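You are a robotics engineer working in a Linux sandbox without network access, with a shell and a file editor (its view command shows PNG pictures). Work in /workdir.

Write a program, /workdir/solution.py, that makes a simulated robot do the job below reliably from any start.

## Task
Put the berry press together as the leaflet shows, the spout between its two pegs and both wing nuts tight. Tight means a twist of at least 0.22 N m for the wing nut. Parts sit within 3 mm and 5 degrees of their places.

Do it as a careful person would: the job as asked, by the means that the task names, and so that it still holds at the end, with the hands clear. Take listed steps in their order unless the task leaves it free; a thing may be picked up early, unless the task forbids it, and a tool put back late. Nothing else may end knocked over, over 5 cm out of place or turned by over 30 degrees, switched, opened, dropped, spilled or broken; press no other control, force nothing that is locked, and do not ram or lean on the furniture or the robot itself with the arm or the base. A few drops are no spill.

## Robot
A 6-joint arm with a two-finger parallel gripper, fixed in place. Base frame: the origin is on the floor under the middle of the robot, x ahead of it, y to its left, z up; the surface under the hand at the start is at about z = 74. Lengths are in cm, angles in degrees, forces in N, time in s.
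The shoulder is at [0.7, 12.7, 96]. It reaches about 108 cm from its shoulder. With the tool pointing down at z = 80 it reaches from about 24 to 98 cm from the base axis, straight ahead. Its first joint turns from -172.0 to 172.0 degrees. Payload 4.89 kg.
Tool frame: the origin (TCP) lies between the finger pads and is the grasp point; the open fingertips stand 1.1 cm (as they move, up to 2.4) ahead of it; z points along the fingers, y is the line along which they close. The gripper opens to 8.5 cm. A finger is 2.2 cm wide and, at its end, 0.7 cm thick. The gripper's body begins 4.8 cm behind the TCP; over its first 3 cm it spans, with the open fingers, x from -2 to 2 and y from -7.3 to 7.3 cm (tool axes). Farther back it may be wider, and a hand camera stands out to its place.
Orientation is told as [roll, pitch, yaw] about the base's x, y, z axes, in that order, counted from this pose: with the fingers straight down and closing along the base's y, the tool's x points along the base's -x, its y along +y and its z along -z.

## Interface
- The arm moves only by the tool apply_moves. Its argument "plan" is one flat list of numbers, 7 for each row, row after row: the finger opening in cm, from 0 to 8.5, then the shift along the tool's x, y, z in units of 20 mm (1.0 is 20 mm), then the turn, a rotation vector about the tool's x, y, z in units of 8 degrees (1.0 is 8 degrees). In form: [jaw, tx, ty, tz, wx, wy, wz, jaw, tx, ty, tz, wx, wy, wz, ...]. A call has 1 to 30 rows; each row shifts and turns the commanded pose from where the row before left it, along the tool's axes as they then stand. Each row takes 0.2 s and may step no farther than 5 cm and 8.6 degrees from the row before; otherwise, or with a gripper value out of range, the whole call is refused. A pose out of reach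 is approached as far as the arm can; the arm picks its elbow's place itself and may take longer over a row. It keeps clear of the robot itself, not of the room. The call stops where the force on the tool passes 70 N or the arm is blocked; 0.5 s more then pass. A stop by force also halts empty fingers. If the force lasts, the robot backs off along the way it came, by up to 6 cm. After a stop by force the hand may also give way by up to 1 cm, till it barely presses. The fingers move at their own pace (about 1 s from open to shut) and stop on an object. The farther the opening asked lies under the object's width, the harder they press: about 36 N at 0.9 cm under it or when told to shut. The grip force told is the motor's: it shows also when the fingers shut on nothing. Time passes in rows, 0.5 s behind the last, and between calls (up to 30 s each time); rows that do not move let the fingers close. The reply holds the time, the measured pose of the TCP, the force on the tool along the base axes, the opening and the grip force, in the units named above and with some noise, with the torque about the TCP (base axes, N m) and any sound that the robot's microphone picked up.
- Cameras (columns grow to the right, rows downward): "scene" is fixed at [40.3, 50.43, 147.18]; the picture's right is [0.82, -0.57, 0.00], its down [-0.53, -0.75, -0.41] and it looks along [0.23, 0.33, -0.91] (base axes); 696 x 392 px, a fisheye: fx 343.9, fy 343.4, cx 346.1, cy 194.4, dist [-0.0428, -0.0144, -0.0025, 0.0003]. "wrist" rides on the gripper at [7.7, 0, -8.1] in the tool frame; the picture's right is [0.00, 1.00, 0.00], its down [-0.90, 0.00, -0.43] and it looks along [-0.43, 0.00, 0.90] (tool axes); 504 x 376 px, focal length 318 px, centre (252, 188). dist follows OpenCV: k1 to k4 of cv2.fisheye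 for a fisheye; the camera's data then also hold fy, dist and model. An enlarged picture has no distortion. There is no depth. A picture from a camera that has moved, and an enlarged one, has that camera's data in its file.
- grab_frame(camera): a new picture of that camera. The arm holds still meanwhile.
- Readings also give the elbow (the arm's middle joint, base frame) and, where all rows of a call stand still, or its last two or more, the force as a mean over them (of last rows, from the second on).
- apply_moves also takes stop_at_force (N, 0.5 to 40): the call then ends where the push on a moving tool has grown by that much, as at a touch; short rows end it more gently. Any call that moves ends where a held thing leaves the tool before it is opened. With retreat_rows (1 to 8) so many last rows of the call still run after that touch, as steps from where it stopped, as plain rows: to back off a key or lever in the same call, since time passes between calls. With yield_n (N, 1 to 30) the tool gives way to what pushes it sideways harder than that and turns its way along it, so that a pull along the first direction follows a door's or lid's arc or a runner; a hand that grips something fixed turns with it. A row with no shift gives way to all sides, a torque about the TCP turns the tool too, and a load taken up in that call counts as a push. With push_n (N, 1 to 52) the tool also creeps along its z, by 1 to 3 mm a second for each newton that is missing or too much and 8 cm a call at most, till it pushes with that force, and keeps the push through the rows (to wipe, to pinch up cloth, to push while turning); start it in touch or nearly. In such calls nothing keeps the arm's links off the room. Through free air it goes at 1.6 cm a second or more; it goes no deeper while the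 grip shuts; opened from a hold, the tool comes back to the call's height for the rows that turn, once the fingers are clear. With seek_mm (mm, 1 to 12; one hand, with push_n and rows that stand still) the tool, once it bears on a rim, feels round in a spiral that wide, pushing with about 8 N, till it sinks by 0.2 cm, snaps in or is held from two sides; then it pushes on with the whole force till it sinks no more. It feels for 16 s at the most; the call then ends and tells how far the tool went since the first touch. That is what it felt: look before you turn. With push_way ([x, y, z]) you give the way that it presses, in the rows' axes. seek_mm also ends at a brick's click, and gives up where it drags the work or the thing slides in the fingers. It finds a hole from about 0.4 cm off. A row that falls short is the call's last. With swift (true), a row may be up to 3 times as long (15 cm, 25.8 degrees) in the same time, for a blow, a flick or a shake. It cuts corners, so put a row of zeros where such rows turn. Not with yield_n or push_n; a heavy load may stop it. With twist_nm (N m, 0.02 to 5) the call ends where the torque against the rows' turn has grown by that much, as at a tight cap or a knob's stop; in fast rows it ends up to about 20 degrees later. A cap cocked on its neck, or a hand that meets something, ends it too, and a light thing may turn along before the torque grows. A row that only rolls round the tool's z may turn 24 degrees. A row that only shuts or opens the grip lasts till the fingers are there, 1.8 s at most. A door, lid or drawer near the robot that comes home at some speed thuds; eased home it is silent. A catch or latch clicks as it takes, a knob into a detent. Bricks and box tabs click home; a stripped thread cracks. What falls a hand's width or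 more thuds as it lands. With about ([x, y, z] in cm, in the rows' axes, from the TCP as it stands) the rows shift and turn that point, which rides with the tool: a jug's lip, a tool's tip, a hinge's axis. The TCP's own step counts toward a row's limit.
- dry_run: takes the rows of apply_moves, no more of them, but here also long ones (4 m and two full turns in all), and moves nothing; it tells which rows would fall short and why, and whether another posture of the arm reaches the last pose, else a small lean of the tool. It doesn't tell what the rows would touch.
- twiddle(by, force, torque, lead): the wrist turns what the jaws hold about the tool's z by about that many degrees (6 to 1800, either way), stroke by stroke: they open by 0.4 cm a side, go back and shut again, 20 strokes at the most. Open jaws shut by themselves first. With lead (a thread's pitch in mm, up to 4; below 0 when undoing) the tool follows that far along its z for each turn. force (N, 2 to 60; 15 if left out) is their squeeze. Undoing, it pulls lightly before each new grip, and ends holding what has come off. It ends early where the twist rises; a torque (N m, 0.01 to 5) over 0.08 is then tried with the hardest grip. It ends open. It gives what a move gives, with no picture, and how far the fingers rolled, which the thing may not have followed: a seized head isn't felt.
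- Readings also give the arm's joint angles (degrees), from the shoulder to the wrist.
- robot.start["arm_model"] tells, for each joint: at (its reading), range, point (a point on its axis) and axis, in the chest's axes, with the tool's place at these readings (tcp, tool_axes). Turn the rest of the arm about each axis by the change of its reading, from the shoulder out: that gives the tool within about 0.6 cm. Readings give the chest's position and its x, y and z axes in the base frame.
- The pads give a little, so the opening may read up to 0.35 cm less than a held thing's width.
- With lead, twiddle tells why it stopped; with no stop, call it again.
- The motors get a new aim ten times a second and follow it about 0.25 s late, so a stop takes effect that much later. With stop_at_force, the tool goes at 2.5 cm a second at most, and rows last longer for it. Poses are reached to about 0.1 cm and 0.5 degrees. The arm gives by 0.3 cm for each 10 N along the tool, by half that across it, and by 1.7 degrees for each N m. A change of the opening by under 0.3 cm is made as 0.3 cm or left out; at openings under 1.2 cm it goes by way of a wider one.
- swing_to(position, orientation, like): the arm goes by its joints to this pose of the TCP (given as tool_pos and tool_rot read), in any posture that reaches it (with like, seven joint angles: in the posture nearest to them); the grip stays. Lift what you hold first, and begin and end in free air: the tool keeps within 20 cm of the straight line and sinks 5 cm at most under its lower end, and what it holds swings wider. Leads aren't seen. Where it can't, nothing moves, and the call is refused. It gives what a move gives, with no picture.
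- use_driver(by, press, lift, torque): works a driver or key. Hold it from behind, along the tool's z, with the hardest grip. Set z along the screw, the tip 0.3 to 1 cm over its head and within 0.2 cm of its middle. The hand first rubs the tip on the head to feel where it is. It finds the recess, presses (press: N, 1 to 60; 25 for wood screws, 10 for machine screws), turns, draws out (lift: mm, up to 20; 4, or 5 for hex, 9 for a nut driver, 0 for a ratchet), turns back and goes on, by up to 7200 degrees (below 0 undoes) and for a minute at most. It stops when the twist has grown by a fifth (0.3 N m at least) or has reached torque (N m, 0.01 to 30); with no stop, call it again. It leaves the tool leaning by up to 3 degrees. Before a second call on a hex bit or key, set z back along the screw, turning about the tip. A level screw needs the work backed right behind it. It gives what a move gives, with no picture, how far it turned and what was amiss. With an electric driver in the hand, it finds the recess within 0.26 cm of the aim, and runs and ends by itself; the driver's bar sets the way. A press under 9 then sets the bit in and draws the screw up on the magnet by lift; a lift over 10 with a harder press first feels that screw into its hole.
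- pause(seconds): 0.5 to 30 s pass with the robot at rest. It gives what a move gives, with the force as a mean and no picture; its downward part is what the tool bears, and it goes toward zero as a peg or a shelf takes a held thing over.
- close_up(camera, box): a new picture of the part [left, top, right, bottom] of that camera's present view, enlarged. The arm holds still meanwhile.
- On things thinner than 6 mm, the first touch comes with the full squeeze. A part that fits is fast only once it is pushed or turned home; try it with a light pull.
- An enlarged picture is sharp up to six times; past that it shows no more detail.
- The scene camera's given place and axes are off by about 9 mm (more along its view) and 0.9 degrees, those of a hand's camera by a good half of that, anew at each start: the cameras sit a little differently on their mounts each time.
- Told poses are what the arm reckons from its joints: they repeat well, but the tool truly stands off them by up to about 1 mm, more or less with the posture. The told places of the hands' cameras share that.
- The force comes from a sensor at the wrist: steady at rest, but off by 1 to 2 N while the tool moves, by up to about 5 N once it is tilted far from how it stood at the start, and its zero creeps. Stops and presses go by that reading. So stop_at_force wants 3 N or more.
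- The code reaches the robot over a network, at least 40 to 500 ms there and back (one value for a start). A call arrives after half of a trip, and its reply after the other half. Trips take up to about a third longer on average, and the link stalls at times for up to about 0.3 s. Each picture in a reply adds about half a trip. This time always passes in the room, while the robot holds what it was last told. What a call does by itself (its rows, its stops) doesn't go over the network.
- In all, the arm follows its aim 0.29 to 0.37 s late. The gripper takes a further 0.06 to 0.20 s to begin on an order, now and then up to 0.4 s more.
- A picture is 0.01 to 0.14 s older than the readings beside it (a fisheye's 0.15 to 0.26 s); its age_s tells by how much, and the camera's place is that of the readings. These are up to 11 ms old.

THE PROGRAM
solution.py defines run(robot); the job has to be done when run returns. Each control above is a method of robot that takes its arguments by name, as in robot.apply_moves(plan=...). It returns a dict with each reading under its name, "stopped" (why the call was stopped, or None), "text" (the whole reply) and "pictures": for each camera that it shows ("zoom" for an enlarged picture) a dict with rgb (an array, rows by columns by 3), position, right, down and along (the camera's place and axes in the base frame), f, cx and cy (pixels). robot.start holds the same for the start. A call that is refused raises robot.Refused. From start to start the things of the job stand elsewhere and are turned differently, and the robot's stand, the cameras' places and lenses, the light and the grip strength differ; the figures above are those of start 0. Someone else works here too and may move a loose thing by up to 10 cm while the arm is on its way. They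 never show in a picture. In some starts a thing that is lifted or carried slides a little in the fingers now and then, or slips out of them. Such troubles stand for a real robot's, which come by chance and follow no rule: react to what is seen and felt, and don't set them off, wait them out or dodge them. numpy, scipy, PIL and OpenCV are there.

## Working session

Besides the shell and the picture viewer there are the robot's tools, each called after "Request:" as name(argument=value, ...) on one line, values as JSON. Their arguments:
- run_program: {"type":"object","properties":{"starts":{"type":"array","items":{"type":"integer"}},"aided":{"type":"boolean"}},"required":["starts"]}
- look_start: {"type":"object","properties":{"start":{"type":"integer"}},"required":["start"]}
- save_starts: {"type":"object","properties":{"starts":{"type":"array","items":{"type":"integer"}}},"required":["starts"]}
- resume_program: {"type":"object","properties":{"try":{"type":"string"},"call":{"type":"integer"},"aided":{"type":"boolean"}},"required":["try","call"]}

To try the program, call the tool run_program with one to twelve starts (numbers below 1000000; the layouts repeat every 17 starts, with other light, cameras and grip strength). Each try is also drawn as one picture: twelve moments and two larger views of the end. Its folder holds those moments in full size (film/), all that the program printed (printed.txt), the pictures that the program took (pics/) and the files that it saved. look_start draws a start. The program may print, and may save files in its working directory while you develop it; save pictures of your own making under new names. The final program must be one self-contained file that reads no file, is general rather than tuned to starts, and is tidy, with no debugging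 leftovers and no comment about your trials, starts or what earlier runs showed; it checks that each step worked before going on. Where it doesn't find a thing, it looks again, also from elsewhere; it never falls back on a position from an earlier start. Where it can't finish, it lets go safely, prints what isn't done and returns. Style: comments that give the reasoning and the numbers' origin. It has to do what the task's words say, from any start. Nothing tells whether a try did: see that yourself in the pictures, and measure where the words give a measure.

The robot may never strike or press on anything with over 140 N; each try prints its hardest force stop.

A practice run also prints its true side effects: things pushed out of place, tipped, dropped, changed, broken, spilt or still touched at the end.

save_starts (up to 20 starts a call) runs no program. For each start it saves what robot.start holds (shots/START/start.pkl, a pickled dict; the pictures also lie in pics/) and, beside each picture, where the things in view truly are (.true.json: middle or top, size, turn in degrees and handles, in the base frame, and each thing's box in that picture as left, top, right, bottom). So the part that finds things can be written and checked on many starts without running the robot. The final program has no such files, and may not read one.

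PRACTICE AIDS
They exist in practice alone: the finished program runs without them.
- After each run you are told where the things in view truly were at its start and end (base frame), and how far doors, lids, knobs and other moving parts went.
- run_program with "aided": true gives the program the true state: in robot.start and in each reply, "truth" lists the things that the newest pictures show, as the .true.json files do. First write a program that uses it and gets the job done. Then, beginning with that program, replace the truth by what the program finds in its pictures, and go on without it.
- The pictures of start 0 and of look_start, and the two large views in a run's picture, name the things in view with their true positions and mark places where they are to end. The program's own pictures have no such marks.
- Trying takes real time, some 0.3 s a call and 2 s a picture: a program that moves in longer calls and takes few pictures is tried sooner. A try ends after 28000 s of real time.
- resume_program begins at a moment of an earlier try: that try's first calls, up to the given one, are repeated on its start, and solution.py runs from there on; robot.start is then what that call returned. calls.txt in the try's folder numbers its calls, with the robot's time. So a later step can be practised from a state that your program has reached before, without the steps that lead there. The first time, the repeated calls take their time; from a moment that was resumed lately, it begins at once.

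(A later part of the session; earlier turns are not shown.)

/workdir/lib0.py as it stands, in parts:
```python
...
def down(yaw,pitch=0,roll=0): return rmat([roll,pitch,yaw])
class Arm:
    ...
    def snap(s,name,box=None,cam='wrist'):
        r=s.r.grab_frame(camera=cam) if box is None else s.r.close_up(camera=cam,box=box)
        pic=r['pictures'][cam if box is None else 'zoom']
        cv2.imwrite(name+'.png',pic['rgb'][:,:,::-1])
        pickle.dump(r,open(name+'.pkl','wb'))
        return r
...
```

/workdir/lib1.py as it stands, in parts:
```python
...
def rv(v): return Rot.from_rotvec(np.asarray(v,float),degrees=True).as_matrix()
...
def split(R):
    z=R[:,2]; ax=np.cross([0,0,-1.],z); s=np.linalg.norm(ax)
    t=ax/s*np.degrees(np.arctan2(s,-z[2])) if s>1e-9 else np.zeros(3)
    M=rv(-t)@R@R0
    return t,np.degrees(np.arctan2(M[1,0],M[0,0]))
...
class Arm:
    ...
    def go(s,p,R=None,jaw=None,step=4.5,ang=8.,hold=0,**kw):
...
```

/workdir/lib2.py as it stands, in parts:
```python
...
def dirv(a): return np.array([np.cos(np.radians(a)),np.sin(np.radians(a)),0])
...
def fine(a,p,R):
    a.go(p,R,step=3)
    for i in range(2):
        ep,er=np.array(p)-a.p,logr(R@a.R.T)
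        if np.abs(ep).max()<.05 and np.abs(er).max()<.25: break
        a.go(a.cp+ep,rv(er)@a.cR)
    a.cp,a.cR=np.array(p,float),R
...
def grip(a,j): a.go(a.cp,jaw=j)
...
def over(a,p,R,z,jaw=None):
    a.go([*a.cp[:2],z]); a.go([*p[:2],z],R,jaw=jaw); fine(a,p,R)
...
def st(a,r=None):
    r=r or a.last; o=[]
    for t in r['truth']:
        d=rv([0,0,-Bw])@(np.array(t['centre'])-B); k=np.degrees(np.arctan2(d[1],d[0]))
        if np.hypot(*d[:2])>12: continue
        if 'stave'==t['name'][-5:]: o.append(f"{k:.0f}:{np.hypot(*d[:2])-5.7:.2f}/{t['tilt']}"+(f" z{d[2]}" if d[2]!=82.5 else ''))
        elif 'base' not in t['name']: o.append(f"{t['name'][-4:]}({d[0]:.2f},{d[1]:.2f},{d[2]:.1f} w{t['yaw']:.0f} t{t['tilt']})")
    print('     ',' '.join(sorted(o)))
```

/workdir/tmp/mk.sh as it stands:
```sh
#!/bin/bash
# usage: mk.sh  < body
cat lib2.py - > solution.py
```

```bash
cd /workdir; tmp/mk.sh <<'E'
def run(robot):
    a=Arm(robot); a.jaw=2.0
    W=rv([0,0,-Bw]); R=down(Bw+180)
    a.go(a.cp+Z*5); grip(a,0); a.snap('w0')
    p=B+dirv(Bw)*-5.5
    over(a,p+Z*93,R,97); r=robot.pause(seconds=.5); F0=np.array(r['ft_force']); M0=np.array(r['ft_torque'])
    def show(s):
        print(s,'p',np.round(W@(a.p-B),2),'F',np.round(W@(a.last['ft_force']-F0),1),[l for l in a.last['text'].split('\n') if 'click' in l or 'sound' in l or 'heard' in l]); st(a)
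    st(a,a.snap('w1'))
    for z in np.arange(92.4,89.5,-.25):
        a.go(p+Z*z,step=.2,hold=2); show(f'down {z:.2f}')
        if a.last['ft_force'][2]>30: break
    a.go(p+Z*96); st(a,a.snap('w2'))
E
```

```text
(no output)
```

Request:
resume_program(try="012_start0", call=180, aided=true)

```text
start 0: the program ran to its end; ended at 365 s after 23 calls; force stops 0; side effects: none; picture: runs/019_start0/film.png
truly, at the start (base frame, cm): juice pan middle [73.4, 20.1, 75.4], turned -43.0 degrees; press stave middle [22.8, 50.7, 80.3], turned 36.0 degrees; press stave middle [25.8, 46.7, 80.3], turned 36.0 degrees; press stave middle [28.8, 42.7, 80.3], turned 36.0 degrees; press stave middle [31.8, 38.6, 80.3], turned 36.0 degrees; press stave middle [28.3, 54.7, 80.3], turned 36.0 degrees; press stave middle [31.3, 50.7, 80.3], turned 36.0 degrees; press stave middle [34.2, 46.7, 80.3], turned 36.0 degrees; press stave middle [37.2, 42.7, 80.3], turned 36.0 degrees; basket hoop middle [52.4, 67.5, 75.1], turned -126.0 degrees; press ram middle [42.1, 84.0, 80.0], turned 45.0 degrees; press beam middle [92.5, 17.3, 75.1], turned 43.0 degrees; wing nut middle [64.5, -2.7, 75.2], turned 135.0 degrees; wing nut middle [90.7, 5.1, 75.2], turned 18.0 degrees; berry press base middle [58.7, 39.6, 84.8], turned -45.0 degrees; stave holder middle [30.0, 46.7, 75.4], turned -54.0 degrees
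truly, at the end (base frame, cm): juice pan middle [57.4, 38.3, 78.0], turned -45.0 degrees; press stave middle [54.7, 35.5, 82.5], turned -45.0 degrees; press stave middle [58.7, 33.9, 82.5], turned 0.0 degrees; press stave middle [64.4, 39.6, 82.5], turned -90.0 degrees; press stave middle [55.0, 43.4, 82.5], turned -135.0 degrees; press stave middle [53.3, 39.6, 82.5], turned 90.0 degrees; press stave middle [58.8, 45.1, 82.5], turned 180.0 degrees; press stave middle [62.8, 43.6, 82.5], turned -45.0 degrees; basket hoop middle [59.3, 39.1, 87.2], turned -45.0 degrees; press ram middle [42.1, 84.0, 80.0], turned 45.0 degrees; press beam middle [92.5, 17.3, 75.1], turned 43.0 degrees; wing nut middle [90.7, 5.1, 75.2], turned 18.0 degrees; berry press base middle [58.7, 39.6, 84.8], turned -45.0 degrees; stave holder middle [30.0, 46.7, 75.4], turned -54.0 degrees; leaflet middle [84.8, 52.8, 87.3], turned -40.0 degrees
.05/0 135:-0.11/2 179:-0.39/4 45:-0.02/0 89:0.01/0 hoop(0.70,-0.02,88.3 w-45 t4)
down 91.90 p [-5.510e+00  4.000e-02  9.191e+01] F [0.1 0.1 0.7] []
       pan(-0.01,-1.86,78.0 w-45 t0) -0:0.09/0 -135:-0.18/3 -45:0.01/0 -89:0.05/0 135:-0.21/3 179:-0.39/4 45:-0.02/0 89:0.01/0 hoop(0.70,-0.02,87.2 w-45 t0)
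down 91.65 p [-5.530e+00  2.000e-02  9.164e+01] F [-0.1 -0.1  0.3] []
       pan(-0.01,-1.86,78.0 w-45 t0) -0:0.09/0 -135:-0.18/3 -45:0.01/0 -89:0.05/0 135:-0.21/3 179:-0.39/4 45:-0.02/0 89:0.01/0 hoop(0.70,-0.02,87.2 w-45 t0)
down 91.40 p [-5.500e+00  5.000e-02  9.142e+01] F [ 0.1 -0.2  0. ] []
       pan(-0.01,-1.86,78.0 w-45 t0) -0:0.09/0 -135:-0.18/3 -45:0.01/0 -89:0.05/0 135:-0.21/3 179:-0.39/4 45:-0.02/0 89:0.01/0 hoop(0.70,-0.02,87.2 w-45 t0)
down 91.15 p [-5.500e+00  2.000e-02  9.114e+01] F [ 0.4 -0.1 -0.4] []
       pan(-0.01,-1.86,78.0 w-45 t0) -0:0.09/0 -135:-0.18/3 -45:0.01/0 -89:0.05/0 135:-0.21/3 179:-0.39/4 45:-0.02/0 89:0.01/0 hoop(0.70,-0.02,87.2 w-45 t0)
down 90.90 p [-5.500e+00  2.000e-02  9.088e+01] F [ 0.4 -0.   0. ] []
       pan(-0.01,-1.86,78.0 w-45 t0) -0:0.09/0 -135:-0.18/3 -45:0.01/0 -89:0.05/0 135:-0.21/3 179:-0.39/4 45:-0.02/0 89:0.01/0 hoop(0.70,-0.02,87.2 w-45 t0)
down 90.65 p [-5.510e+00  2.000e-02  9.073e+01] F [ 0.2 -0.4  2.7] []
       pan(-0.01,-1.86,78.0 w-45 t0) -0:0.09/0 -135:-0.18/3 -45:0.01/0 -89:0.05/0 135:-0.21/3 179:-0.39/4 45:-0.02/0 89:0.01/0 hoop(0.70,-0.02,87.2 w-45 t0)
down 90.40 p [-5.510e+00  3.000e-02  9.072e+01] F [ 0.1 -1.5  8.4] []
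       pan(-0.01,-1.86,78.0 w-45 t0) -0:0.09/0 -135:-0.18/3 -45:0.01/0 -89:0.05/0 135:-0.21/3 179:-0.39/4 45:-0.02/0 89:0.01/0 hoop(0.70,-0.02,87.2 w-45 t0)
down 90.15 p [-5.490e+00  3.000e-02  9.071e+01] F [-0.7 -0.3 12.5] []
       pan(-0.01,-1.86,78.0 w-45 t0) -0:0.09/0 -135:-0.28/3 -45:0.01/0 -89:0.05/0 135:-0.21/3 179:-0.39/4 45:-0.02/0 89:0.01/0 hoop(0.70,-0.02,87.2 w-45 t0)
down 89.90 p [-5.48e+00  4.00e-02  9.07e+01] F [-1.4 -1.7 18.5] []
       pan(-0.01,-1.86,78.0 w-45 t0) -135:-0.28/3 -1:0.02/0 -45:0.01/0 -89:0.05/0 134:-0.21/3 179:-0.39/4 45:-0.02/0 89:0.01/0 hoop(0.77,0.05,87.2 w-45 t0)
down 89.65 p [-5.460e+00  9.000e-02  9.071e+01] F [-1.8 -2.5 22.6] []
       pan(-0.01,-1.86,78.0 w-45 t0) -135:-0.28/3 -1:0.02/0 -45:0.01/0 -90:-0.02/0 134:-0.21/3 179:-0.39/5 45:-0.02/0 89:0.01/0 hoop(0.77,0.05,87.2 w-45 t0)
       pan(-0.01,-1.86,78.0 w-45 t0) -135:-0.28/3 -1:0.02/0 -45:0.01/0 -89:0.05/0 134:-0.21/3 179:-0.39/4 45:-0.02/0 89:0.01/0 hoop(0.77,0.05,87.2 w-45 t0)
```

```bash
cd /workdir; sed 's/pan([^)]*)//' runs/019_start0/printed.txt | head -8
```

```text
        -0:0.09/0 -135:-0.18/2 -45:0.01/0 -89:0.05/0 135:-0.11/2 179:-0.39/4 45:-0.02/0 89:0.01/0 hoop(0.70,-0.02,88.3 w-45 t4)
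down 92.40 p [-5.510e+00  2.000e-02  9.248e+01] F [-0.  -0.4  0. ] []
        -0:0.09/0 -135:-0.18/2 -45:0.01/0 -89:0.05/0 135:-0.11/2 179:-0.39/4 45:-0.02/0 89:0.01/0 hoop(0.70,-0.02,88.3 w-45 t4)
down 92.15 p [-5.520e+00  2.000e-02  9.224e+01] F [-0.1  0.   1.1] []
        -0:0.09/0 -135:-0.18/2 -45:0.01/0 -89:0.05/0 135:-0.11/2 179:-0.39/4 45:-0.02/0 89:0.01/0 hoop(0.70,-0.02,88.3 w-45 t4)
down 91.90 p [-5.510e+00  4.000e-02  9.191e+01] F [0.1 0.1 0.7] []
        -0:0.09/0 -135:-0.18/3 -45:0.01/0 -89:0.05/0 135:-0.21/3 179:-0.39/4 45:-0.02/0 89:0.01/0 hoop(0.70,-0.02,87.2 w-45 t0)
down 91.65 p [-5.530e+00  2.000e-02  9.164e+01] F [-0.1 -0.1  0.3] []
```

```bash
cd /workdir; cat >> lib2.py <<'E'
W=rv([0,0,-Bw])
class Show:
    def __init__(s,a):
        s.a=a; r=a.r.pause(seconds=.5); s.F0=np.array(r['ft_force']); s.M0=np.array(r['ft_torque'])
    def __call__(s,t):
        a=s.a; np.set_printoptions(suppress=True)
        print(t,'p',np.round(W@(a.p-B),2),'F',np.round(W@(a.last['ft_force']-s.F0),1),'M',np.round(W@(a.last['ft_torque']-s.M0),2),[l for l in a.last['text'].split('\n') if 'click' in l or 'sound' in l or 'heard' in l] or ''); st(a)
E
sed -i "s/elif 'base' not in t\['name'\]:/elif 'base' not in t['name'] and 'pan' not in t['name']:/" lib2.py
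tmp/mk.sh <<'E'
def run(robot):
    a=Arm(robot); a.jaw=0
    p=B+dirv(Bw-90)*6; R=down(Bw+180); Rt=rv(dirv(Bw)*2)@R
    q=p-dirv(Bw+90)*.13
    fine(a,q+Z*92.3,Rt); show=Show(a)
    a.go(q+Z*91.45,step=.2,hold=3); show(f'down')
    a.go(q+Z*92.2,step=.2,hold=3); show('   up')
    a.go(q+Z*91.45,step=.2,hold=3); show(f'down')
    a.go(p+Z*91.45,R,step=.2,hold=3); show(f'level')
    for z in np.arange(91.2,89.3,-.3):
        a.go(p+Z*z,step=.2,hold=2); show(f'down {z:.1f}')
        if a.last['ft_force'][2]>30: break
E
```

```text
(no output)
```

Request:
resume_program(try="012_start0", call=169, aided=true)

```text
start 0: the program ran to its end; ended at 337 s after 13 calls; force stops 0; side effects: bp stave0 is still touched; bp hoop is still touched; picture: runs/020_start0/film.png
truly, at the start (base frame, cm): juice pan middle [73.4, 20.1, 75.4], turned -43.0 degrees; press stave middle [22.8, 50.7, 80.3], turned 36.0 degrees; press stave middle [25.8, 46.7, 80.3], turned 36.0 degrees; press stave middle [28.8, 42.7, 80.3], turned 36.0 degrees; press stave middle [31.8, 38.6, 80.3], turned 36.0 degrees; press stave middle [28.3, 54.7, 80.3], turned 36.0 degrees; press stave middle [31.3, 50.7, 80.3], turned 36.0 degrees; press stave middle [34.2, 46.7, 80.3], turned 36.0 degrees; press stave middle [37.2, 42.7, 80.3], turned 36.0 degrees; basket hoop middle [52.4, 67.5, 75.1], turned -126.0 degrees; press ram middle [42.1, 84.0, 80.0], turned 45.0 degrees; press beam middle [92.5, 17.3, 75.1], turned 43.0 degrees; wing nut middle [64.5, -2.7, 75.2], turned 135.0 degrees; wing nut middle [90.7, 5.1, 75.2], turned 18.0 degrees; berry press base middle [58.7, 39.6, 84.8], turned -45.0 degrees; stave holder middle [30.0, 46.7, 75.4], turned -54.0 degrees
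truly, at the end (base frame, cm): juice pan middle [57.4, 38.4, 78.0], turned -45.0 degrees; press stave middle [54.7, 35.6, 82.5], turned -45.0 degrees; press stave middle [58.6, 33.9, 82.5], turned 0.0 degrees; press stave middle [64.4, 39.6, 82.5], turned -90.0 degrees; press stave middle [54.8, 43.7, 82.5], turned -135.0 degrees; press stave middle [53.1, 39.7, 82.5], turned 90.0 degrees; press stave middle [58.7, 45.3, 82.5], turned 180.0 degrees; press stave middle [62.8, 43.6, 82.5], turned -45.0 degrees; press stave middle [62.8, 35.5, 82.5], turned 45.0 degrees; basket hoop middle [58.9, 39.6, 88.2], turned -45.0 degrees; press ram middle [42.1, 84.0, 80.0], turned 45.0 degrees; press beam middle [92.5, 17.3, 75.1], turned 43.0 degrees; wing nut middle [64.5, -2.7, 75.2], turned 135.0 degrees; wing nut middle [90.7, 5.1, 75.2], turned 18.0 degrees; berry press base middle [58.7, 39.6, 84.8], turned -45.0 degrees; stave holder middle [30.0, 46.7, 75.4], turned -54.0 degrees
down p [-0.02 -6.12 91.45] F [-0.8 -0.1  0.3] M [ 0.01 -0.13 -0.01] 
      -0:0.09/0 -135:0.02/0 -45:0.01/0 -89:0.05/0 135:-0.01/0 179:0.03/0 45:-0.02/0 89:0.01/0 hoop(-0.00,-0.02,89.0 w-45 t2)
   up p [-0.01 -6.16 92.18] F [-0.8  0.  -0.2] M [-0.   -0.11 -0.05] 
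      -0:0.09/0 -135:0.02/0 -45:0.01/0 -89:0.05/0 135:-0.01/0 179:0.03/0 45:-0.02/0 89:0.01/0 hoop(-0.00,-0.02,89.7 w-45 t2)
down p [-0.   -6.15 91.43] F [-0.4  0.   0.4] M [-0.01 -0.07  0.01] 
      -0:0.09/0 -135:0.02/0 -45:0.01/0 -89:0.05/0 135:-0.01/0 179:0.03/0 45:-0.02/0 89:0.01/0 hoop(0.07,-0.09,89.0 w-45 t2)
level p [ 0.04 -5.99 91.46] F [-0.2  0.1  1.5] M [ 0.24  0.06 -0.03] 
      -0:0.09/0 -135:0.02/0 -45:0.01/0 -89:0.05/0 135:-0.01/0 179:0.03/1 45:-0.02/0 89:0.01/0 hoop(0.07,0.05,88.9 w-45 t1)
down 91.2 p [ 0.04 -6.04 91.38] F [ 0.5 -1.9  4.6] M [0.23 0.06 0.  ] 
      -0:0.09/0 -135:0.02/0 -45:0.01/0 -89:0.05/0 135:-0.01/0 179:0.03/0 45:-0.02/0 89:0.01/0 hoop(0.14,-0.02,88.9 w-45 t1)
down 90.9 p [ 0.07 -6.04 91.16] F [ 2.2 -3.6  7.3] M [ 0.23 -0.02 -0.04] 
      -0:0.09/0 -135:0.02/0 -180:-0.04/1 -45:0.01/0 -89:0.05/0 135:-0.01/0 45:-0.02/0 89:0.01/0 hoop(0.14,-0.02,88.8 w-45 t2)
down 90.6 p [ 0.07 -6.09 90.99] F [ 2.1 -2.7  9.2] M [ 0.21 -0.04 -0.01] 
      -0:0.09/0 -135:0.02/0 -45:0.01/0 -90:-0.02/0 135:-0.01/0 179:-0.11/1 45:-0.02/0 89:0.01/0 hoop(0.14,-0.02,88.6 w-45 t3)
down 90.3 p [ 0.17 -6.07 90.78] F [ 3.1 -4.7 11.8] M [ 0.19  0.09 -0.01] 
      -0:0.09/0 -135:0.02/1 -45:0.01/0 -90:-0.02/0 135:-0.01/0 179:-0.11/2 45:-0.02/0 89:0.01/0 hoop(0.21,0.05,88.5 w-45 t3)
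down 90.0 p [ 0.07 -5.94 90.37] F [ 2.4 -1.  10.8] M [ 0.15 -0.01 -0.04] 
      -0:0.09/0 -136:-0.08/1 -46:0.01/0 -90:-0.02/0 135:-0.01/0 179:0.03/1 45:-0.02/0 89:0.01/0 hoop(0.14,0.12,88.2 w-45 t4)
down 89.7 p [ 0.08 -5.95 90.34] F [ 1.1 -1.  17.3] M [ 0.25  0.09 -0.03] 
      -0:0.09/0 -136:-0.08/1 -46:0.01/0 -90:-0.02/0 135:-0.01/0 179:0.03/1 45:-0.02/0 89:0.01/0 hoop(0.14,0.12,88.2 w-45 t4)
down 89.4 p [ 0.07 -5.93 90.32] F [ 1.1 -4.5 22.3] M [0.28 0.13 0.01] 
      -0:0.09/0 -136:-0.08/1 -46:0.01/0 -90:-0.02/0 135:-0.01/0 179:-0.04/1 45:-0.02/0 89:0.01/0 hoop(0.14,0.12,88.2 w-45 t4)
```

```bash
cd /workdir; tmp/mk.sh <<'E'
def run(robot):
    a=Arm(robot); a.jaw=0
    p=B+dirv(Bw-90)*6; R=down(Bw+180); Rt=rv(dirv(Bw)*2)@R
    q=p-dirv(Bw+90)*.13
    fine(a,q+Z*92.3,Rt); show=Show(a)
    for z in (91.3,91.1,90.9):
        a.go(q+Z*z,step=.2,hold=3); show(f'down')
        a.go(q+Z*(z+.8),step=.2,hold=3); show('   up')
E
```

```text
(no output)
```

Request:
resume_program(try="012_start0", call=169, aided=true)

```text
start 0: the program ran to its end; ended at 331 s after 8 calls; force stops 0; side effects: bp hoop is still touched; picture: runs/021_start0/film.png
truly, at the start (base frame, cm): juice pan middle [73.4, 20.1, 75.4], turned -43.0 degrees; press stave middle [22.8, 50.7, 80.3], turned 36.0 degrees; press stave middle [25.8, 46.7, 80.3], turned 36.0 degrees; press stave middle [28.8, 42.7, 80.3], turned 36.0 degrees; press stave middle [31.8, 38.6, 80.3], turned 36.0 degrees; press stave middle [28.3, 54.7, 80.3], turned 36.0 degrees; press stave middle [31.3, 50.7, 80.3], turned 36.0 degrees; press stave middle [34.2, 46.7, 80.3], turned 36.0 degrees; press stave middle [37.2, 42.7, 80.3], turned 36.0 degrees; basket hoop middle [52.4, 67.5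, 75.1], turned -126.0 degrees; press ram middle [42.1, 84.0, 80.0], turned 45.0 degrees; press beam middle [92.5, 17.3, 75.1], turned 43.0 degrees; wing nut middle [64.5, -2.7, 75.2], turned 135.0 degrees; wing nut middle [90.7, 5.1, 75.2], turned 18.0 degrees; berry press base middle [58.7, 39.6, 84.8], turned -45.0 degrees; stave holder middle [30.0, 46.7, 75.4], turned -54.0 degrees
truly, at the end (base frame, cm): juice pan middle [57.4, 38.3, 78.0], turned -45.0 degrees; press stave middle [54.7, 35.5, 82.5], turned -45.0 degrees; press stave middle [58.6, 33.9, 82.5], turned 0.0 degrees; press stave middle [64.4, 39.6, 82.5], turned -90.0 degrees; press stave middle [54.6, 43.6, 82.9], turned -135.0 degrees; press stave middle [53.0, 39.6, 82.5], turned 90.0 degrees; press stave middle [58.7, 45.3, 82.5], turned 180.0 degrees; press stave middle [62.8, 43.6, 82.5], turned -45.0 degrees; press stave middle [62.7, 35.5, 82.5], turned 45.0 degrees; basket hoop middle [58.7, 39.5, 89.2], turned -45.0 degrees; press ram middle [42.1, 84.0, 80.0], turned 45.0 degrees; press beam middle [92.5, 17.3, 75.1], turned 43.0 degrees; wing nut middle [64.5, -2.7, 75.2], turned 135.0 degrees; wing nut middle [90.7, 5.1, 75.2], turned 18.0 degrees; berry press base middle [58.7, 39.6, 84.8], turned -45.0 degrees; stave holder middle [30.0, 46.7, 75.4], turned -54.0 degrees
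down p [ 0.   -6.14 91.33] F [-0.1 -0.4  3.5] M [ 0.03 -0.07 -0.01] 
      -0:0.09/0 -135:0.02/0 -45:0.01/0 -89:0.05/0 135:-0.01/0 179:0.03/0 45:-0.02/0 89:0.01/0 hoop(0.07,-0.09,88.9 w-45 t2)
   up p [-0.01 -6.16 92.07] F [-0.8  0.2 -0.6] M [-0.04 -0.12 -0.05] 
      -0:0.09/0 -135:0.02/0 -179:0.03/0 z83.2 -45:0.01/0 -89:0.05/0 135:-0.01/0 45:-0.02/0 89:0.01/0 hoop(0.07,-0.09,89.6 w-45 t2)
down p [ 0.02 -6.19 91.22] F [ 0.5 -0.5  4.4] M [ 0.07  0.04 -0.03] 
      -0:0.09/0 -135:0.02/0 -180:-0.04/0 -45:0.01/0 -89:0.05/0 135:-0.01/0 45:-0.02/0 89:0.01/0 hoop(0.07,-0.09,88.8 w-45 t2)
   up p [-0.   -6.15 91.89] F [-0.3  0.  -0.9] M [-0.01 -0.15 -0.06] 
      -0:0.09/0 -135:0.02/0 -180:0.10/0 z83.1 -46:0.01/0 -90:-0.02/0 135:-0.01/0 45:-0.02/0 89:0.01/0 hoop(0.07,-0.09,89.4 w-45 t2)
down p [ 0.06 -6.16 91.18] F [ 0.4 -1.1  5.9] M [ 0.02 -0.01 -0.02] 
      -0:0.09/0 -135:0.02/0 -180:-0.04/0 -46:0.01/0 -90:-0.02/0 135:-0.01/0 45:-0.02/0 89:0.01/0 hoop(0.07,-0.09,88.8 w-45 t2)
   up p [-0.   -6.16 91.63] F [-0.4  0.6 -1.1] M [-0.01 -0.15 -0.08] 
      -135:0.02/0 -179:0.03/0 z82.9 -1:0.02/0 -46:0.01/0 -89:0.05/0 135:-0.01/0 45:-0.02/0 89:0.01/0 hoop(0.07,-0.09,89.2 w-45 t2)
```

```bash
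cd /workdir; tmp/mk.sh <<'E'
def run(robot):
    a=Arm(robot); a.jaw=0
    p=B+dirv(Bw-90)*6; R=down(Bw+180); Rt=rv(dirv(Bw+90)*1.5)@R
    q=p+dirv(Bw)*.1
    fine(a,q+Z*92.3,Rt); show=Show(a)
    for z in (91.6,91.4,91.2):
        a.go(q+Z*z,step=.2,hold=3); show(f'down')
        a.go(q+Z*(z+.8),step=.2,hold=3); show('   up')
E
```

```text
(no output)
```

Request:
resume_program(try="012_start0", call=169, aided=true)

```text
start 0: the program ran to its end; ended at 333 s after 10 calls; force stops 0; side effects: bp hoop is still touched; picture: runs/022_start0/film.png
truly, at the start (base frame, cm): juice pan middle [73.4, 20.1, 75.4], turned -43.0 degrees; press stave middle [22.8, 50.7, 80.3], turned 36.0 degrees; press stave middle [25.8, 46.7, 80.3], turned 36.0 degrees; press stave middle [28.8, 42.7, 80.3], turned 36.0 degrees; press stave middle [31.8, 38.6, 80.3], turned 36.0 degrees; press stave middle [28.3, 54.7, 80.3], turned 36.0 degrees; press stave middle [31.3, 50.7, 80.3], turned 36.0 degrees; press stave middle [34.2, 46.7, 80.3], turned 36.0 degrees; press stave middle [37.2, 42.7, 80.3], turned 36.0 degrees; basket hoop middle [52.4, 67.5, 75.1], turned -126.0 degrees; press ram middle [42.1, 84.0, 80.0], turned 45.0 degrees; press beam middle [92.5, 17.3, 75.1], turned 43.0 degrees; wing nut middle [64.5, -2.7, 75.2], turned 135.0 degrees; wing nut middle [90.7, 5.1, 75.2], turned 18.0 degrees; berry press base middle [58.7, 39.6, 84.8], turned -45.0 degrees; stave holder middle [30.0, 46.7, 75.4], turned -54.0 degrees
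truly, at the end (base frame, cm): juice pan middle [57.4, 38.3, 78.0], turned -45.0 degrees; press stave middle [54.7, 35.5, 82.5], turned -45.0 degrees; press stave middle [58.7, 33.9, 82.5], turned 0.0 degrees; press stave middle [64.4, 39.6, 82.5], turned -90.0 degrees; press stave middle [54.7, 43.7, 82.5], turned -135.0 degrees; press stave middle [53.0, 39.6, 83.1], turned 90.0 degrees; press stave middle [58.7, 45.3, 82.5], turned 180.0 degrees; press stave middle [62.8, 43.6, 82.5], turned -45.0 degrees; press stave middle [62.8, 35.5, 82.5], turned 45.0 degrees; basket hoop middle [58.8, 39.6, 89.4], turned -45.0 degrees; press ram middle [42.1, 84.0, 80.0], turned 45.0 degrees; press beam middle [92.5, 17.3, 75.1], turned 43.0 degrees; wing nut middle [90.7, 5.1, 75.2], turned 18.0 degrees; berry press base middle [58.7, 39.6, 84.8], turned -45.0 degrees; stave holder middle [30.0, 46.7, 75.4], turned -54.0 degrees; leaflet middle [84.8, 52.8, 87.3], turned -40.0 degrees
down p [ 0.06 -5.99 91.58] F [-0.5  0.4 -0.2] M [ 0.01 -0.05 -0.01] 
      -0:0.09/0 -135:0.02/0 -45:0.01/0 -89:0.05/0 135:-0.01/0 179:0.03/0 45:-0.02/0 89:-0.06/0 hoop(0.07,0.05,88.9 w-45 t2)
   up p [ 0.05 -5.97 92.38] F [-0.3  0.  -1.7] M [-0.   -0.03 -0.02] 
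      -0:0.09/0 -135:0.02/0 -45:0.01/0 -89:0.05/0 135:-0.01/0 179:0.03/0 45:-0.02/0 89:-0.06/0 z83.3 hoop(0.07,0.05,89.7 w-45 t2)
down p [ 0.06 -6.   91.46] F [-0.1 -1.6  2.9] M [0.14 0.04 0.01] 
      -0:0.09/0 -135:0.02/0 -45:0.01/0 -89:0.05/0 135:-0.01/0 179:0.03/0 45:-0.02/0 89:0.01/1 hoop(0.07,0.05,88.9 w-45 t2)
   up p [ 0.05 -6.01 92.11] F [-0.2 -0.1 -1.4] M [-0.01 -0.02 -0.01] 
      -0:0.09/0 -135:0.02/0 -45:0.01/0 -89:0.05/0 135:-0.01/0 179:0.03/0 45:-0.02/0 89:-0.06/0 z83.1 hoop(0.07,0.05,89.5 w-45 t2)
down p [ 0.08 -6.01 91.29] F [ 0.4 -0.9  3.7] M [ 0.09 -0.02 -0.02] 
      -0:0.09/0 -135:0.02/0 -45:0.01/0 -89:0.05/0 135:-0.01/0 179:0.03/0 45:-0.02/0 89:0.01/0 hoop(0.14,-0.02,88.8 w-45 t2)
   up p [ 0.06 -5.95 91.96] F [-0.4  0.1 -1. ] M [-0.01 -0.04 -0.04] 
      -0:0.09/0 -135:0.02/0 z83.1 -45:0.01/0 -89:0.05/0 135:-0.01/0 179:0.03/0 45:-0.02/0 89:0.01/0 hoop(0.07,0.05,89.4 w-45 t2)
```

```bash
cd /workdir; tail -1 runs/019_start0/calls.txt; tmp/mk.sh <<'E'
def run(robot):
    a=Arm(robot); a.jaw=0
    R=down(Bw+180)
    fine(a,B+dirv(Bw)*-2.5+Z*96,R); a.go(B+dirv(Bw)*-2.5+Z*89.8); show=Show(a)
    for x in np.arange(3.2,4.25,.15):
        a.go(B-dirv(Bw)*x+Z*89.8,hold=2); show(f'push {x:.2f}')
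    a.go(B+dirv(Bw)*-2.5+Z*89.8); show('back'); a.go(a.cp+Z*6); st(a,a.snap('w1'))
    p=B+dirv(Bw-90)*6.0
    a.go(p+Z*93,jaw=2.4); fine(a,p+Z*90.6,R); grip(a,0); show('grip')
    for i in range(4):
        a.go(a.cp+Z*.25,hold=2); show('lift')
E
```

```text
203 364.3 s grab_frame
```

Request:
resume_program(try="019_start0", call=203, aided=true)

```text
start 0: the program ran to its end; ended at 397 s after 24 calls; force stops 0; side effects: none; picture: runs/023_start0/film.png
truly, at the start (base frame, cm): juice pan middle [73.4, 20.1, 75.4], turned -43.0 degrees; press stave middle [22.8, 50.7, 80.3], turned 36.0 degrees; press stave middle [25.8, 46.7, 80.3], turned 36.0 degrees; press stave middle [28.8, 42.7, 80.3], turned 36.0 degrees; press stave middle [31.8, 38.6, 80.3], turned 36.0 degrees; press stave middle [28.3, 54.7, 80.3], turned 36.0 degrees; press stave middle [31.3, 50.7, 80.3], turned 36.0 degrees; press stave middle [34.2, 46.7, 80.3], turned 36.0 degrees; press stave middle [37.2, 42.7, 80.3], turned 36.0 degrees; basket hoop middle [52.4, 67.5, 75.1], turned -126.0 degrees; press ram middle [42.1, 84.0, 80.0], turned 45.0 degrees; press beam middle [92.5, 17.3, 75.1], turned 43.0 degrees; wing nut middle [64.5, -2.7, 75.2], turned 135.0 degrees; wing nut middle [90.7, 5.1, 75.2], turned 18.0 degrees; berry press base middle [58.7, 39.6, 84.8], turned -45.0 degrees; stave holder middle [30.0, 46.7, 75.4], turned -54.0 degrees
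truly, at the end (base frame, cm): juice pan middle [57.4, 38.3, 78.0], turned -45.0 degrees; press stave middle [54.7, 35.5, 82.5], turned -45.0 degrees; press stave middle [58.7, 34.0, 82.5], turned 0.0 degrees; press stave middle [64.4, 39.6, 82.5], turned -90.0 degrees; press stave middle [54.8, 43.6, 82.5], turned -134.0 degrees; press stave middle [53.0, 39.6, 82.5], turned 90.0 degrees; press stave middle [58.8, 45.2, 82.5], turned -180.0 degrees; press stave middle [62.8, 43.6, 82.5], turned -45.0 degrees; press stave middle [62.6, 35.7, 82.5], turned 45.0 degrees; basket hoop middle [58.8, 39.3, 87.2], turned -45.0 degrees; press ram middle [42.1, 84.0, 80.0], turned 45.0 degrees; press beam middle [92.5, 17.3, 75.1], turned 43.0 degrees; wing nut middle [64.5, -2.7, 75.2], turned 135.0 degrees; wing nut middle [90.7, 5.1, 75.2], turned 18.0 degrees; berry press base middle [58.7, 39.6, 84.8], turned -45.0 degrees; stave holder middle [30.0, 46.7, 75.4], turned -54.0 degrees
sh 3.35 p [-3.32  0.05 89.77] F [ 0.5  0.2 -0.8] M [-0.03  0.08 -0.02] 
      -135:-0.28/3 -1:0.02/0 -45:0.01/0 -89:0.05/0 134:-0.21/3 179:-0.39/4 45:-0.02/0 89:0.01/0 hoop(0.77,0.05,87.2 w-45 t0)
push 3.50 p [-3.5   0.01 89.8 ] F [ 0.7  0.4 -0.8] M [-0.04  0.08 -0.01] 
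      -0:-0.05/1 -135:-0.18/2 -45:0.01/1 -89:0.05/0 134:-0.21/2 179:-0.25/3 45:-0.02/0 89:0.01/0 hoop(0.63,0.05,87.2 w-45 t0)
push 3.65 p [-3.61 -0.02 89.81] F [ 0.6 -0.  -1. ] M [ 0.01  0.1  -0.01] 
      -135:-0.18/2 -1:-0.12/1 -45:-0.09/1 -89:0.05/0 134:-0.11/2 179:-0.25/3 45:-0.02/0 89:0.01/0 hoop(0.49,0.05,87.2 w-44 t0)
push 3.80 p [-3.76 -0.02 89.79] F [ 0.8  0.2 -1. ] M [-0.04  0.13 -0.02] 
      -0:-0.19/2 -135:-0.18/2 -45:-0.19/2 -90:-0.02/0 134:-0.01/1 179:-0.18/2 45:-0.02/0 89:0.01/0 hoop(0.42,0.12,87.2 w-44 t0)
push 3.95 p [-3.89  0.01 89.8 ] F [ 0.9  0.1 -0.7] M [-0.01  0.14 -0.02] 
      -0:-0.33/3 -135:-0.08/2 -45:-0.19/3 -90:-0.02/1 134:-0.01/0 179:-0.11/1 45:-0.02/0 89:0.01/0 hoop(0.21,0.19,87.2 w-44 t0)
push 4.10 p [-4.06 -0.01 89.81] F [ 0.8  0.3 -0.6] M [-0.04  0.13 -0.02] 
      -0:-0.33/4 -135:-0.08/1 -46:-0.29/3 -89:-0.09/1 134:0.09/0 179:0.03/0 45:-0.02/0 89:0.01/0 hoop(0.07,0.19,87.2 w-43 t0)
back p [-2.51 -0.01 89.82] F [-0.1  0.  -0.8] M [-0.01 -0.01 -0.01] 
      -0:-0.33/4 -135:-0.08/1 -46:-0.29/3 -89:-0.09/1 134:0.09/0 179:0.03/0 45:-0.02/0 89:0.01/0 hoop(0.07,0.19,87.2 w-43 t0)
      -0:-0.33/4 -135:-0.08/1 -46:-0.29/3 -89:-0.09/1 134:0.09/0 179:0.03/0 45:-0.02/0 89:0.01/0 hoop(0.07,0.19,87.2 w-43 t0)
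grip p [-0.05 -5.99 90.69] F [0.9 0.5 1.9] M [-0.02  0.12 -0.02] 
      -0:-0.19/3 -135:0.02/0 -46:-0.09/1 -89:0.05/0 134:-0.11/1 179:-0.11/1 45:-0.02/0 89:0.01/0 hoop(0.28,-0.16,87.2 w-44 t0)
lift p [-0.05 -6.02 90.83] F [ 0.6 -0.1 -0.9] M [-0.01  0.11 -0.02] 
      -0:-0.19/3 -135:0.02/0 -45:-0.09/1 -89:0.05/0 134:-0.11/1 179:-0.11/1 45:-0.02/0 89:0.01/0 hoop(0.28,-0.16,87.2 w-45 t0)
lift p [-0.07 -6.02 91.07] F [-0.  -0.1 -0.6] M [-0.01  0.01 -0.02] 
      -0:-0.19/3 -135:0.02/0 -45:-0.09/1 -89:0.05/0 134:-0.11/1 179:-0.11/1 45:-0.02/0 89:0.01/0 hoop(0.28,-0.16,87.2 w-45 t0)
lift p [-0.08 -6.   91.37] F [ 0.1  0.1 -0.7] M [-0.02  0.04 -0.04] 
      -0:-0.19/3 -135:0.02/0 -45:-0.09/1 -89:0.05/0 134:-0.11/1 179:-0.11/1 45:-0.02/0 89:0.01/0 hoop(0.28,-0.16,87.2 w-45 t0)
lift p [-0.07 -6.02 91.58] F [ 0.2 -0.1 -1.2] M [ 0.01  0.04 -0.06] 
      -0:-0.19/3 -135:0.02/0 -45:-0.09/1 -89:0.05/0 134:-0.11/1 179:-0.11/1 45:-0.02/0 89:0.01/0 hoop(0.28,-0.16,87.2 w-45 t0)
```

```bash
cd /workdir
tmp/mk.sh <<'E'
def run(robot):
    a=Arm(robot); a.jaw=1.6
    a.go(a.cp+Z*2); a.go(B+Z*95,down(Bw+90),jaw=5.5); fine(a,B+Z*92,a.cR); a.go(B+Z*88.4,step=1); show=Show(a)
    for k in (90,180,135,45):
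        fine(a,B+Z*88.4,down(Bw+k))
        for j in (7.0,7.4,7.8,8.2) if k==90 else (7.8,):
            grip(a,j); show(f'open {k} {j} {a.last["finger_gap"]} {a.last["grasp_force"]}')
        a.snap(f'o{k}'); grip(a,5.5)
    a.go(a.cp+Z*8); st(a,a.snap('w1'))
E
```

```text
(no output)
```

Request:
resume_program(try="013_start0", call=178, aided=true)

```text
start 0: the program ran to its end; ended at 374 s after 32 calls; force stops 0; side effects: none; picture: runs/024_start0/film.png
truly, at the start (base frame, cm): juice pan middle [73.4, 20.1, 75.4], turned -43.0 degrees; press stave middle [22.8, 50.7, 80.3], turned 36.0 degrees; press stave middle [25.8, 46.7, 80.3], turned 36.0 degrees; press stave middle [28.8, 42.7, 80.3], turned 36.0 degrees; press stave middle [31.8, 38.6, 80.3], turned 36.0 degrees; press stave middle [28.3, 54.7, 80.3], turned 36.0 degrees; press stave middle [31.3, 50.7, 80.3], turned 36.0 degrees; press stave middle [34.2, 46.7, 80.3], turned 36.0 degrees; press stave middle [37.2, 42.7, 80.3], turned 36.0 degrees; basket hoop middle [52.4, 67.5, 75.1], turned -126.0 degrees; press ram middle [42.1, 84.0, 80.0], turned 45.0 degrees; press beam middle [92.5, 17.3, 75.1], turned 43.0 degrees; wing nut middle [64.5, -2.7, 75.2], turned 135.0 degrees; wing nut middle [90.7, 5.1, 75.2], turned 18.0 degrees; berry press base middle [58.7, 39.6, 84.8], turned -45.0 degrees; stave holder middle [30.0, 46.7, 75.4], turned -54.0 degrees
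truly, at the end (base frame, cm): juice pan middle [57.4, 38.3, 78.0], turned -45.0 degrees; press stave middle [54.7, 35.6, 82.5], turned -45.0 degrees; press stave middle [58.7, 33.9, 82.5], turned 0.0 degrees; press stave middle [64.5, 39.6, 82.5], turned -90.0 degrees; press stave middle [54.7, 43.6, 82.5], turned -135.0 degrees; press stave middle [53.1, 39.6, 82.5], turned 89.0 degrees; press stave middle [58.7, 45.3, 82.5], turned 179.0 degrees; press stave middle [62.8, 43.6, 82.5], turned -45.0 degrees; press stave middle [62.8, 35.5, 82.5], turned 45.0 degrees; basket hoop middle [59.0, 39.6, 87.2], turned -45.0 degrees; press ram middle [42.1, 84.0, 80.0], turned 45.0 degrees; press beam middle [92.5, 17.3, 75.1], turned 43.0 degrees; wing nut middle [90.7, 5.1, 75.2], turned 18.0 degrees; berry press base middle [58.7, 39.6, 84.8], turned -45.0 degrees; leaflet middle [84.8, 52.8, 87.3], turned -40.0 degrees; stave holder middle [30.0, 46.7, 75.4], turned -54.0 degrees
open 90 7.0 7.04 0.2 p [ 0.02  0.02 88.39] F [ 0.7 -0.  -0.6] M [0.01 0.08 0.  ] 
      -135:-0.08/1 -180:-0.18/2 -1:-0.12/2 -45:0.01/0 -89:0.05/0 135:-0.01/1 45:-0.22/3 89:0.01/0 hoop(0.35,0.05,87.2 w-45 t0)
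open 90 7.4 7.43 0.0 p [ 0.02  0.02 88.39] F [ 0.8 -0.1 -0.4] M [0.02 0.09 0.  ] 
      -0:-0.05/1 -135:-0.08/1 -180:-0.04/1 -45:0.01/0 -89:0.05/0 135:-0.01/0 45:-0.22/3 89:0.01/0 hoop(0.21,0.05,87.2 w-45 t0)
open 90 7.8 7.8 0.0 p [ 0.03  0.02 88.39] F [ 1.3 -0.1 -0.4] M [ 0.03  0.08 -0.01] 
      -135:0.02/0 -180:-0.04/0 -1:0.02/0 -45:0.01/0 -89:0.05/0 135:-0.01/0 45:-0.02/0 89:0.01/0 hoop(0.07,0.05,87.2 w-45 t0)
open 90 8.2 8.16 0.1 p [ 0.    0.03 88.35] F [ 0.4 -0.1 -2.1] M [0.   0.07 0.  ] 
      -0:0.09/0 -135:0.02/0 -179:0.03/0 -45:0.01/0 -89:0.05/0 135:-0.01/0 45:-0.02/0 89:0.01/0 hoop(0.07,0.05,87.2 w-45 t1)
open 180 7.8 7.8 0.0 p [ 0.02  0.01 88.38] F [ 0.5 -0.4 -0.8] M [ 0.06  0.08 -0.02] 
      -0:0.09/0 -135:-0.08/1 -180:-0.04/1 -45:0.01/0 -89:0.05/0 135:-0.01/0 45:-0.02/0 89:0.01/0 hoop(0.21,0.05,87.2 w-45 t0)
open 135 7.8 7.76 0.0 p [ 0.03  0.02 88.39] F [ 0.5  0.5 -0.9] M [ 0.01 -0.   -0.03] 
      -0:0.09/0 -135:0.02/0 -180:-0.04/1 -45:0.01/0 -89:0.05/0 135:-0.11/1 45:-0.02/0 89:0.01/0 hoop(0.21,-0.09,87.2 w-46 t0)
open 45 7.8 7.88 0.0 p [ 0.02  0.02 88.4 ] F [ 0.6  0.2 -1.2] M [-0.06  0.06 -0.03] 
      -0:0.09/0 -135:-0.08/1 -180:-0.04/1 -45:0.01/0 -90:-0.02/0 135:-0.01/0 45:0.08/0 89:0.01/0 hoop(0.28,0.12,87.2 w-45 t0)
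      -0:0.09/0 -135:-0.08/1 -180:-0.04/1 -45:0.01/0 -90:-0.02/0 135:-0.01/0 45:0.08/0 89:0.01/0 hoop(0.21,0.19,87.2 w-45 t0)
```

```bash
cd /workdir; tmp/mk.sh <<'E'
def run(robot):
    a=Arm(robot); a.jaw=0
    p=B+dirv(Bw-90)*6; R=down(Bw+180)
    fine(a,p+Z*93.5,R); show=Show(a)
    a.go(p+Z*90.5,step=4,hold=2); show(f'down')
    grip(a,1.7); show('open')
    a.go(a.cp+Z*3,step=1); st(a,a.snap('w1')); 
E
```

```text
(no output)
```

Request:
resume_program(try="012_start0", call=169, aided=true)

```text
start 0: the program ran to its end; ended at 322 s after 6 calls; force stops 0; side effects: none; picture: runs/025_start0/film.png
truly, at the start (base frame, cm): juice pan middle [73.4, 20.1, 75.4], turned -43.0 degrees; press stave middle [22.8, 50.7, 80.3], turned 36.0 degrees; press stave middle [25.8, 46.7, 80.3], turned 36.0 degrees; press stave middle [28.8, 42.7, 80.3], turned 36.0 degrees; press stave middle [31.8, 38.6, 80.3], turned 36.0 degrees; press stave middle [28.3, 54.7, 80.3], turned 36.0 degrees; press stave middle [31.3, 50.7, 80.3], turned 36.0 degrees; press stave middle [34.2, 46.7, 80.3], turned 36.0 degrees; press stave middle [37.2, 42.7, 80.3], turned 36.0 degrees; basket hoop middle [52.4, 67.5, 75.1], turned -126.0 degrees; press ram middle [42.1, 84.0, 80.0], turned 45.0 degrees; press beam middle [92.5, 17.3, 75.1], turned 43.0 degrees; wing nut middle [64.5, -2.7, 75.2], turned 135.0 degrees; wing nut middle [90.7, 5.1, 75.2], turned 18.0 degrees; berry press base middle [58.7, 39.6, 84.8], turned -45.0 degrees; stave holder middle [30.0, 46.7, 75.4], turned -54.0 degrees
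truly, at the end (base frame, cm): juice pan middle [57.4, 38.3, 78.0], turned -45.0 degrees; press stave middle [54.7, 35.6, 82.5], turned -45.0 degrees; press stave middle [58.7, 33.9, 82.5], turned 0.0 degrees; press stave middle [64.4, 39.6, 82.5], turned -90.0 degrees; press stave middle [55.1, 43.3, 82.5], turned -135.0 degrees; press stave middle [53.3, 39.6, 82.5], turned 90.0 degrees; press stave middle [58.7, 45.1, 82.5], turned 180.0 degrees; press stave middle [62.8, 43.6, 82.5], turned -45.0 degrees; press stave middle [62.8, 35.5, 82.5], turned 45.0 degrees; basket hoop middle [59.4, 39.0, 88.1], turned -45.0 degrees; press ram middle [42.1, 84.0, 80.0], turned 45.0 degrees; press beam middle [92.5, 17.3, 75.1], turned 43.0 degrees; wing nut middle [90.7, 5.1, 75.2], turned 18.0 degrees; berry press base middle [58.7, 39.6, 84.8], turned -45.0 degrees; stave holder middle [30.0, 46.7, 75.4], turned -54.0 degrees; leaflet middle [84.8, 52.8, 87.3], turned -40.0 degrees
down p [ 0.13 -6.03 90.94] F [ 3.2 -2.5 11.6] M [ 0.05  0.05 -0.07] 
      -0:0.09/0 -135:0.02/1 -45:0.01/0 -89:0.05/0 135:-0.01/0 179:-0.11/2 45:-0.02/0 89:0.01/0 hoop(0.21,0.05,88.5 w-45 t2)
open p [ 0.14 -6.02 90.93] F [-0.4  0.5  2.7] M [ 0.03 -0.07  0.  ] 
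      -0:0.09/0 -135:-0.28/3 -45:0.01/0 -90:-0.02/1 135:-0.21/3 179:-0.53/6 45:-0.02/0 89:0.01/0 hoop(0.92,0.05,88.1 w-45 t4)
      -0:0.09/0 -135:-0.28/3 -45:0.01/0 -90:-0.02/1 135:-0.21/3 179:-0.53/6 45:-0.02/0 89:0.01/0 hoop(0.92,0.05,88.1 w-45 t4)
```

```bash
cd /workdir; tmp/mk.sh <<'E'
def run(robot):
    a=Arm(robot); a.jaw=1.6
    a.go(a.cp+Z*2); a.go(B+Z*95,down(Bw+90),jaw=6); fine(a,B+Z*92,a.cR); a.go(B+Z*88.4,step=1); show=Show(a)
    for k in (90,135,180,45,90,180,135,45):
        a.go(B+Z*88.4,down(Bw+k))
        grip(a,8.2); show(f'open {k} {a.last["finger_gap"]} {a.last["grasp_force"]}')
        grip(a,6); st(a)
    a.go(a.cp+Z*8); robot.pause(seconds=20); st(a,a.snap('w1'))
E
```

```text
(no output)
```

Request:
resume_program(try="013_start0", call=178, aided=true)

```text
start 0: the program ran to its end; ended at 409 s after 34 calls; force stops 0; side effects: none; picture: runs/026_start0/film.png
truly, at the start (base frame, cm): juice pan middle [73.4, 20.1, 75.4], turned -43.0 degrees; press stave middle [22.8, 50.7, 80.3], turned 36.0 degrees; press stave middle [25.8, 46.7, 80.3], turned 36.0 degrees; press stave middle [28.8, 42.7, 80.3], turned 36.0 degrees; press stave middle [31.8, 38.6, 80.3], turned 36.0 degrees; press stave middle [28.3, 54.7, 80.3], turned 36.0 degrees; press stave middle [31.3, 50.7, 80.3], turned 36.0 degrees; press stave middle [34.2, 46.7, 80.3], turned 36.0 degrees; press stave middle [37.2, 42.7, 80.3], turned 36.0 degrees; basket hoop middle [52.4, 67.5, 75.1], turned -126.0 degrees; press ram middle [42.1, 84.0, 80.0], turned 45.0 degrees; press beam middle [92.5, 17.3, 75.1], turned 43.0 degrees; wing nut middle [64.5, -2.7, 75.2], turned 135.0 degrees; wing nut middle [90.7, 5.1, 75.2], turned 18.0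 degrees; berry press base middle [58.7, 39.6, 84.8], turned -45.0 degrees; stave holder middle [30.0, 46.7, 75.4], turned -54.0 degrees
truly, at the end (base frame, cm): juice pan middle [57.4, 38.3, 78.0], turned -45.0 degrees; press stave middle [54.7, 35.6, 82.5], turned -45.0 degrees; press stave middle [58.7, 33.9, 82.5], turned 0.0 degrees; press stave middle [64.5, 39.6, 82.5], turned -90.0 degrees; press stave middle [54.7, 43.6, 82.5], turned -135.0 degrees; press stave middle [53.1, 39.6, 82.5], turned 90.0 degrees; press stave middle [58.7, 45.3, 82.5], turned 180.0 degrees; press stave middle [62.8, 43.6, 82.5], turned -46.0 degrees; press stave middle [62.8, 35.5, 82.5], turned 45.0 degrees; basket hoop middle [58.9, 39.6, 87.2], turned -45.0 degrees; press ram middle [42.1, 84.0, 80.0], turned 45.0 degrees; press beam middle [92.5, 17.3, 75.1], turned 43.0 degrees; wing nut middle [90.7, 5.1, 75.2], turned 18.0 degrees; berry press base middle [58.7, 39.6, 84.8], turned -45.0 degrees; leaflet middle [84.8, 52.8, 87.3], turned -40.0 degrees; stave holder middle [30.0, 46.7, 75.4], turned -54.0 degrees
05/0 135:-0.01/0 45:0.08/0 89:0.01/0 hoop(0.14,0.12,87.2 w-45 t0)
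open 135 8.16 0.1 p [ 0.   -0.03 88.45] F [ 0.8 -0.6 -1.5] M [0.07 0.13 0.01] 
      -0:0.09/0 -135:0.02/0 -180:-0.04/0 -45:0.01/0 -89:0.05/0 135:-0.01/1 45:0.08/0 89:0.01/0 hoop(0.14,-0.16,87.2 w-46 t1)
      -0:0.09/0 -135:0.02/0 -180:-0.04/1 -45:0.01/0 -89:0.05/0 135:-0.11/1 45:0.08/0 89:0.01/0 hoop(0.21,-0.09,87.2 w-46 t0)
open 180 8.2 0.0 p [-0.   -0.02 88.42] F [ 0.2  0.1 -2. ] M [ 0.01  0.02 -0.01] 
      -0:0.09/0 -135:0.02/0 -180:-0.04/1 -45:0.01/0 -89:0.05/0 135:-0.01/1 45:0.08/0 89:0.01/0 hoop(0.21,-0.09,87.2 w-46 t0)
      -0:0.09/0 -135:0.02/0 -180:-0.04/1 -45:0.01/0 -89:0.05/0 135:-0.01/1 45:0.08/0 89:0.01/0 hoop(0.21,-0.09,87.2 w-46 t0)
open 45 8.16 0.0 p [ 0.   -0.03 88.46] F [ 0.5 -0.8 -1.5] M [0.11 0.06 0.01] 
      -0:0.09/0 -135:-0.08/1 -45:0.01/0 -90:-0.02/0 135:-0.01/0 179:-0.04/1 45:-0.02/0 89:0.01/0 hoop(0.14,0.12,87.2 w-45 t0)
      -0:0.09/0 -135:-0.08/1 -45:0.01/0 -90:-0.02/0 135:-0.01/0 179:-0.04/1 45:-0.02/0 89:0.01/0 hoop(0.14,0.12,87.2 w-45 t0)
open 90 8.12 0.1 p [-0.   -0.02 88.44] F [ 0.6 -0.1 -2.5] M [0.  0.1 0. ] 
      -0:0.09/0 -135:0.02/0 -45:0.01/0 -90:-0.02/0 135:-0.01/0 179:0.03/0 45:0.08/0 89:0.01/0 hoop(-0.00,0.12,87.2 w-45 t1)
      -0:0.09/0 -135:-0.08/1 -45:0.01/0 -90:-0.02/0 135:-0.01/0 179:-0.04/1 45:0.08/0 89:0.01/0 hoop(0.14,0.12,87.2 w-45 t0)
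open 180 8.16 0.0 p [ 0.    0.   88.43] F [ 0.5  0.1 -2.3] M [ 0.01  0.09 -0.02] 
      -0:0.09/0 -135:0.02/0 -180:-0.04/1 -45:0.01/0 -89:0.05/0 135:-0.01/0 45:0.08/0 89:0.01/0 hoop(0.14,-0.02,87.2 w-45 t0)
      -0:0.09/0 -135:0.02/0 -180:-0.04/1 -45:0.01/0 -89:0.05/0 135:-0.01/0 45:0.08/0 89:0.01/0 hoop(0.14,-0.02,87.2 w-45 t0)
open 135 8.2 0.1 p [-0.    0.01 88.44] F [ 0.1 -0.4 -2.3] M [ 0.08  0.03 -0.02] 
      -0:0.09/0 -135:0.02/0 -179:0.03/1 -45:0.01/0 -89:0.05/0 135:-0.01/0 45:0.08/0 89:0.01/0 hoop(0.07,-0.09,87.2 w-45 t0)
      -0:0.09/0 -135:0.02/0 -180:-0.04/1 -45:0.01/0 -89:0.05/0 135:-0.01/1 45:0.08/0 89:0.01/0 hoop(0.14,-0.02,87.2 w-46 t0)
open 45 8.2 0.0 p [-0.    0.02 88.41] F [ 0.7  0.4 -2.3] M [-0.06  0.08  0.  ] 
      -0:0.09/0 -135:-0.08/1 -180:-0.04/1 -45:0.01/0 -90:-0.16/2 135:-0.01/0 45:0.08/0 89:0.01/0 hoop(0.14,0.12,87.2 w-45 t0)
      -0:0.09/0 -135:-0.08/1 -180:-0.04/0 -45:0.01/0 -90:-0.02/0 135:-0.01/0 45:0.08/0 89:0.01/0 hoop(0.14,0.12,87.2 w-45 t0)
      -0:0.09/0 -135:-0.08/1 -180:-0.04/0 -45:0.01/0 -90:-0.02/0 135:-0.01/0 45:0.08/0 89:0.01/0 hoop(0.14,0.12,87.2 w-45 t0)
```

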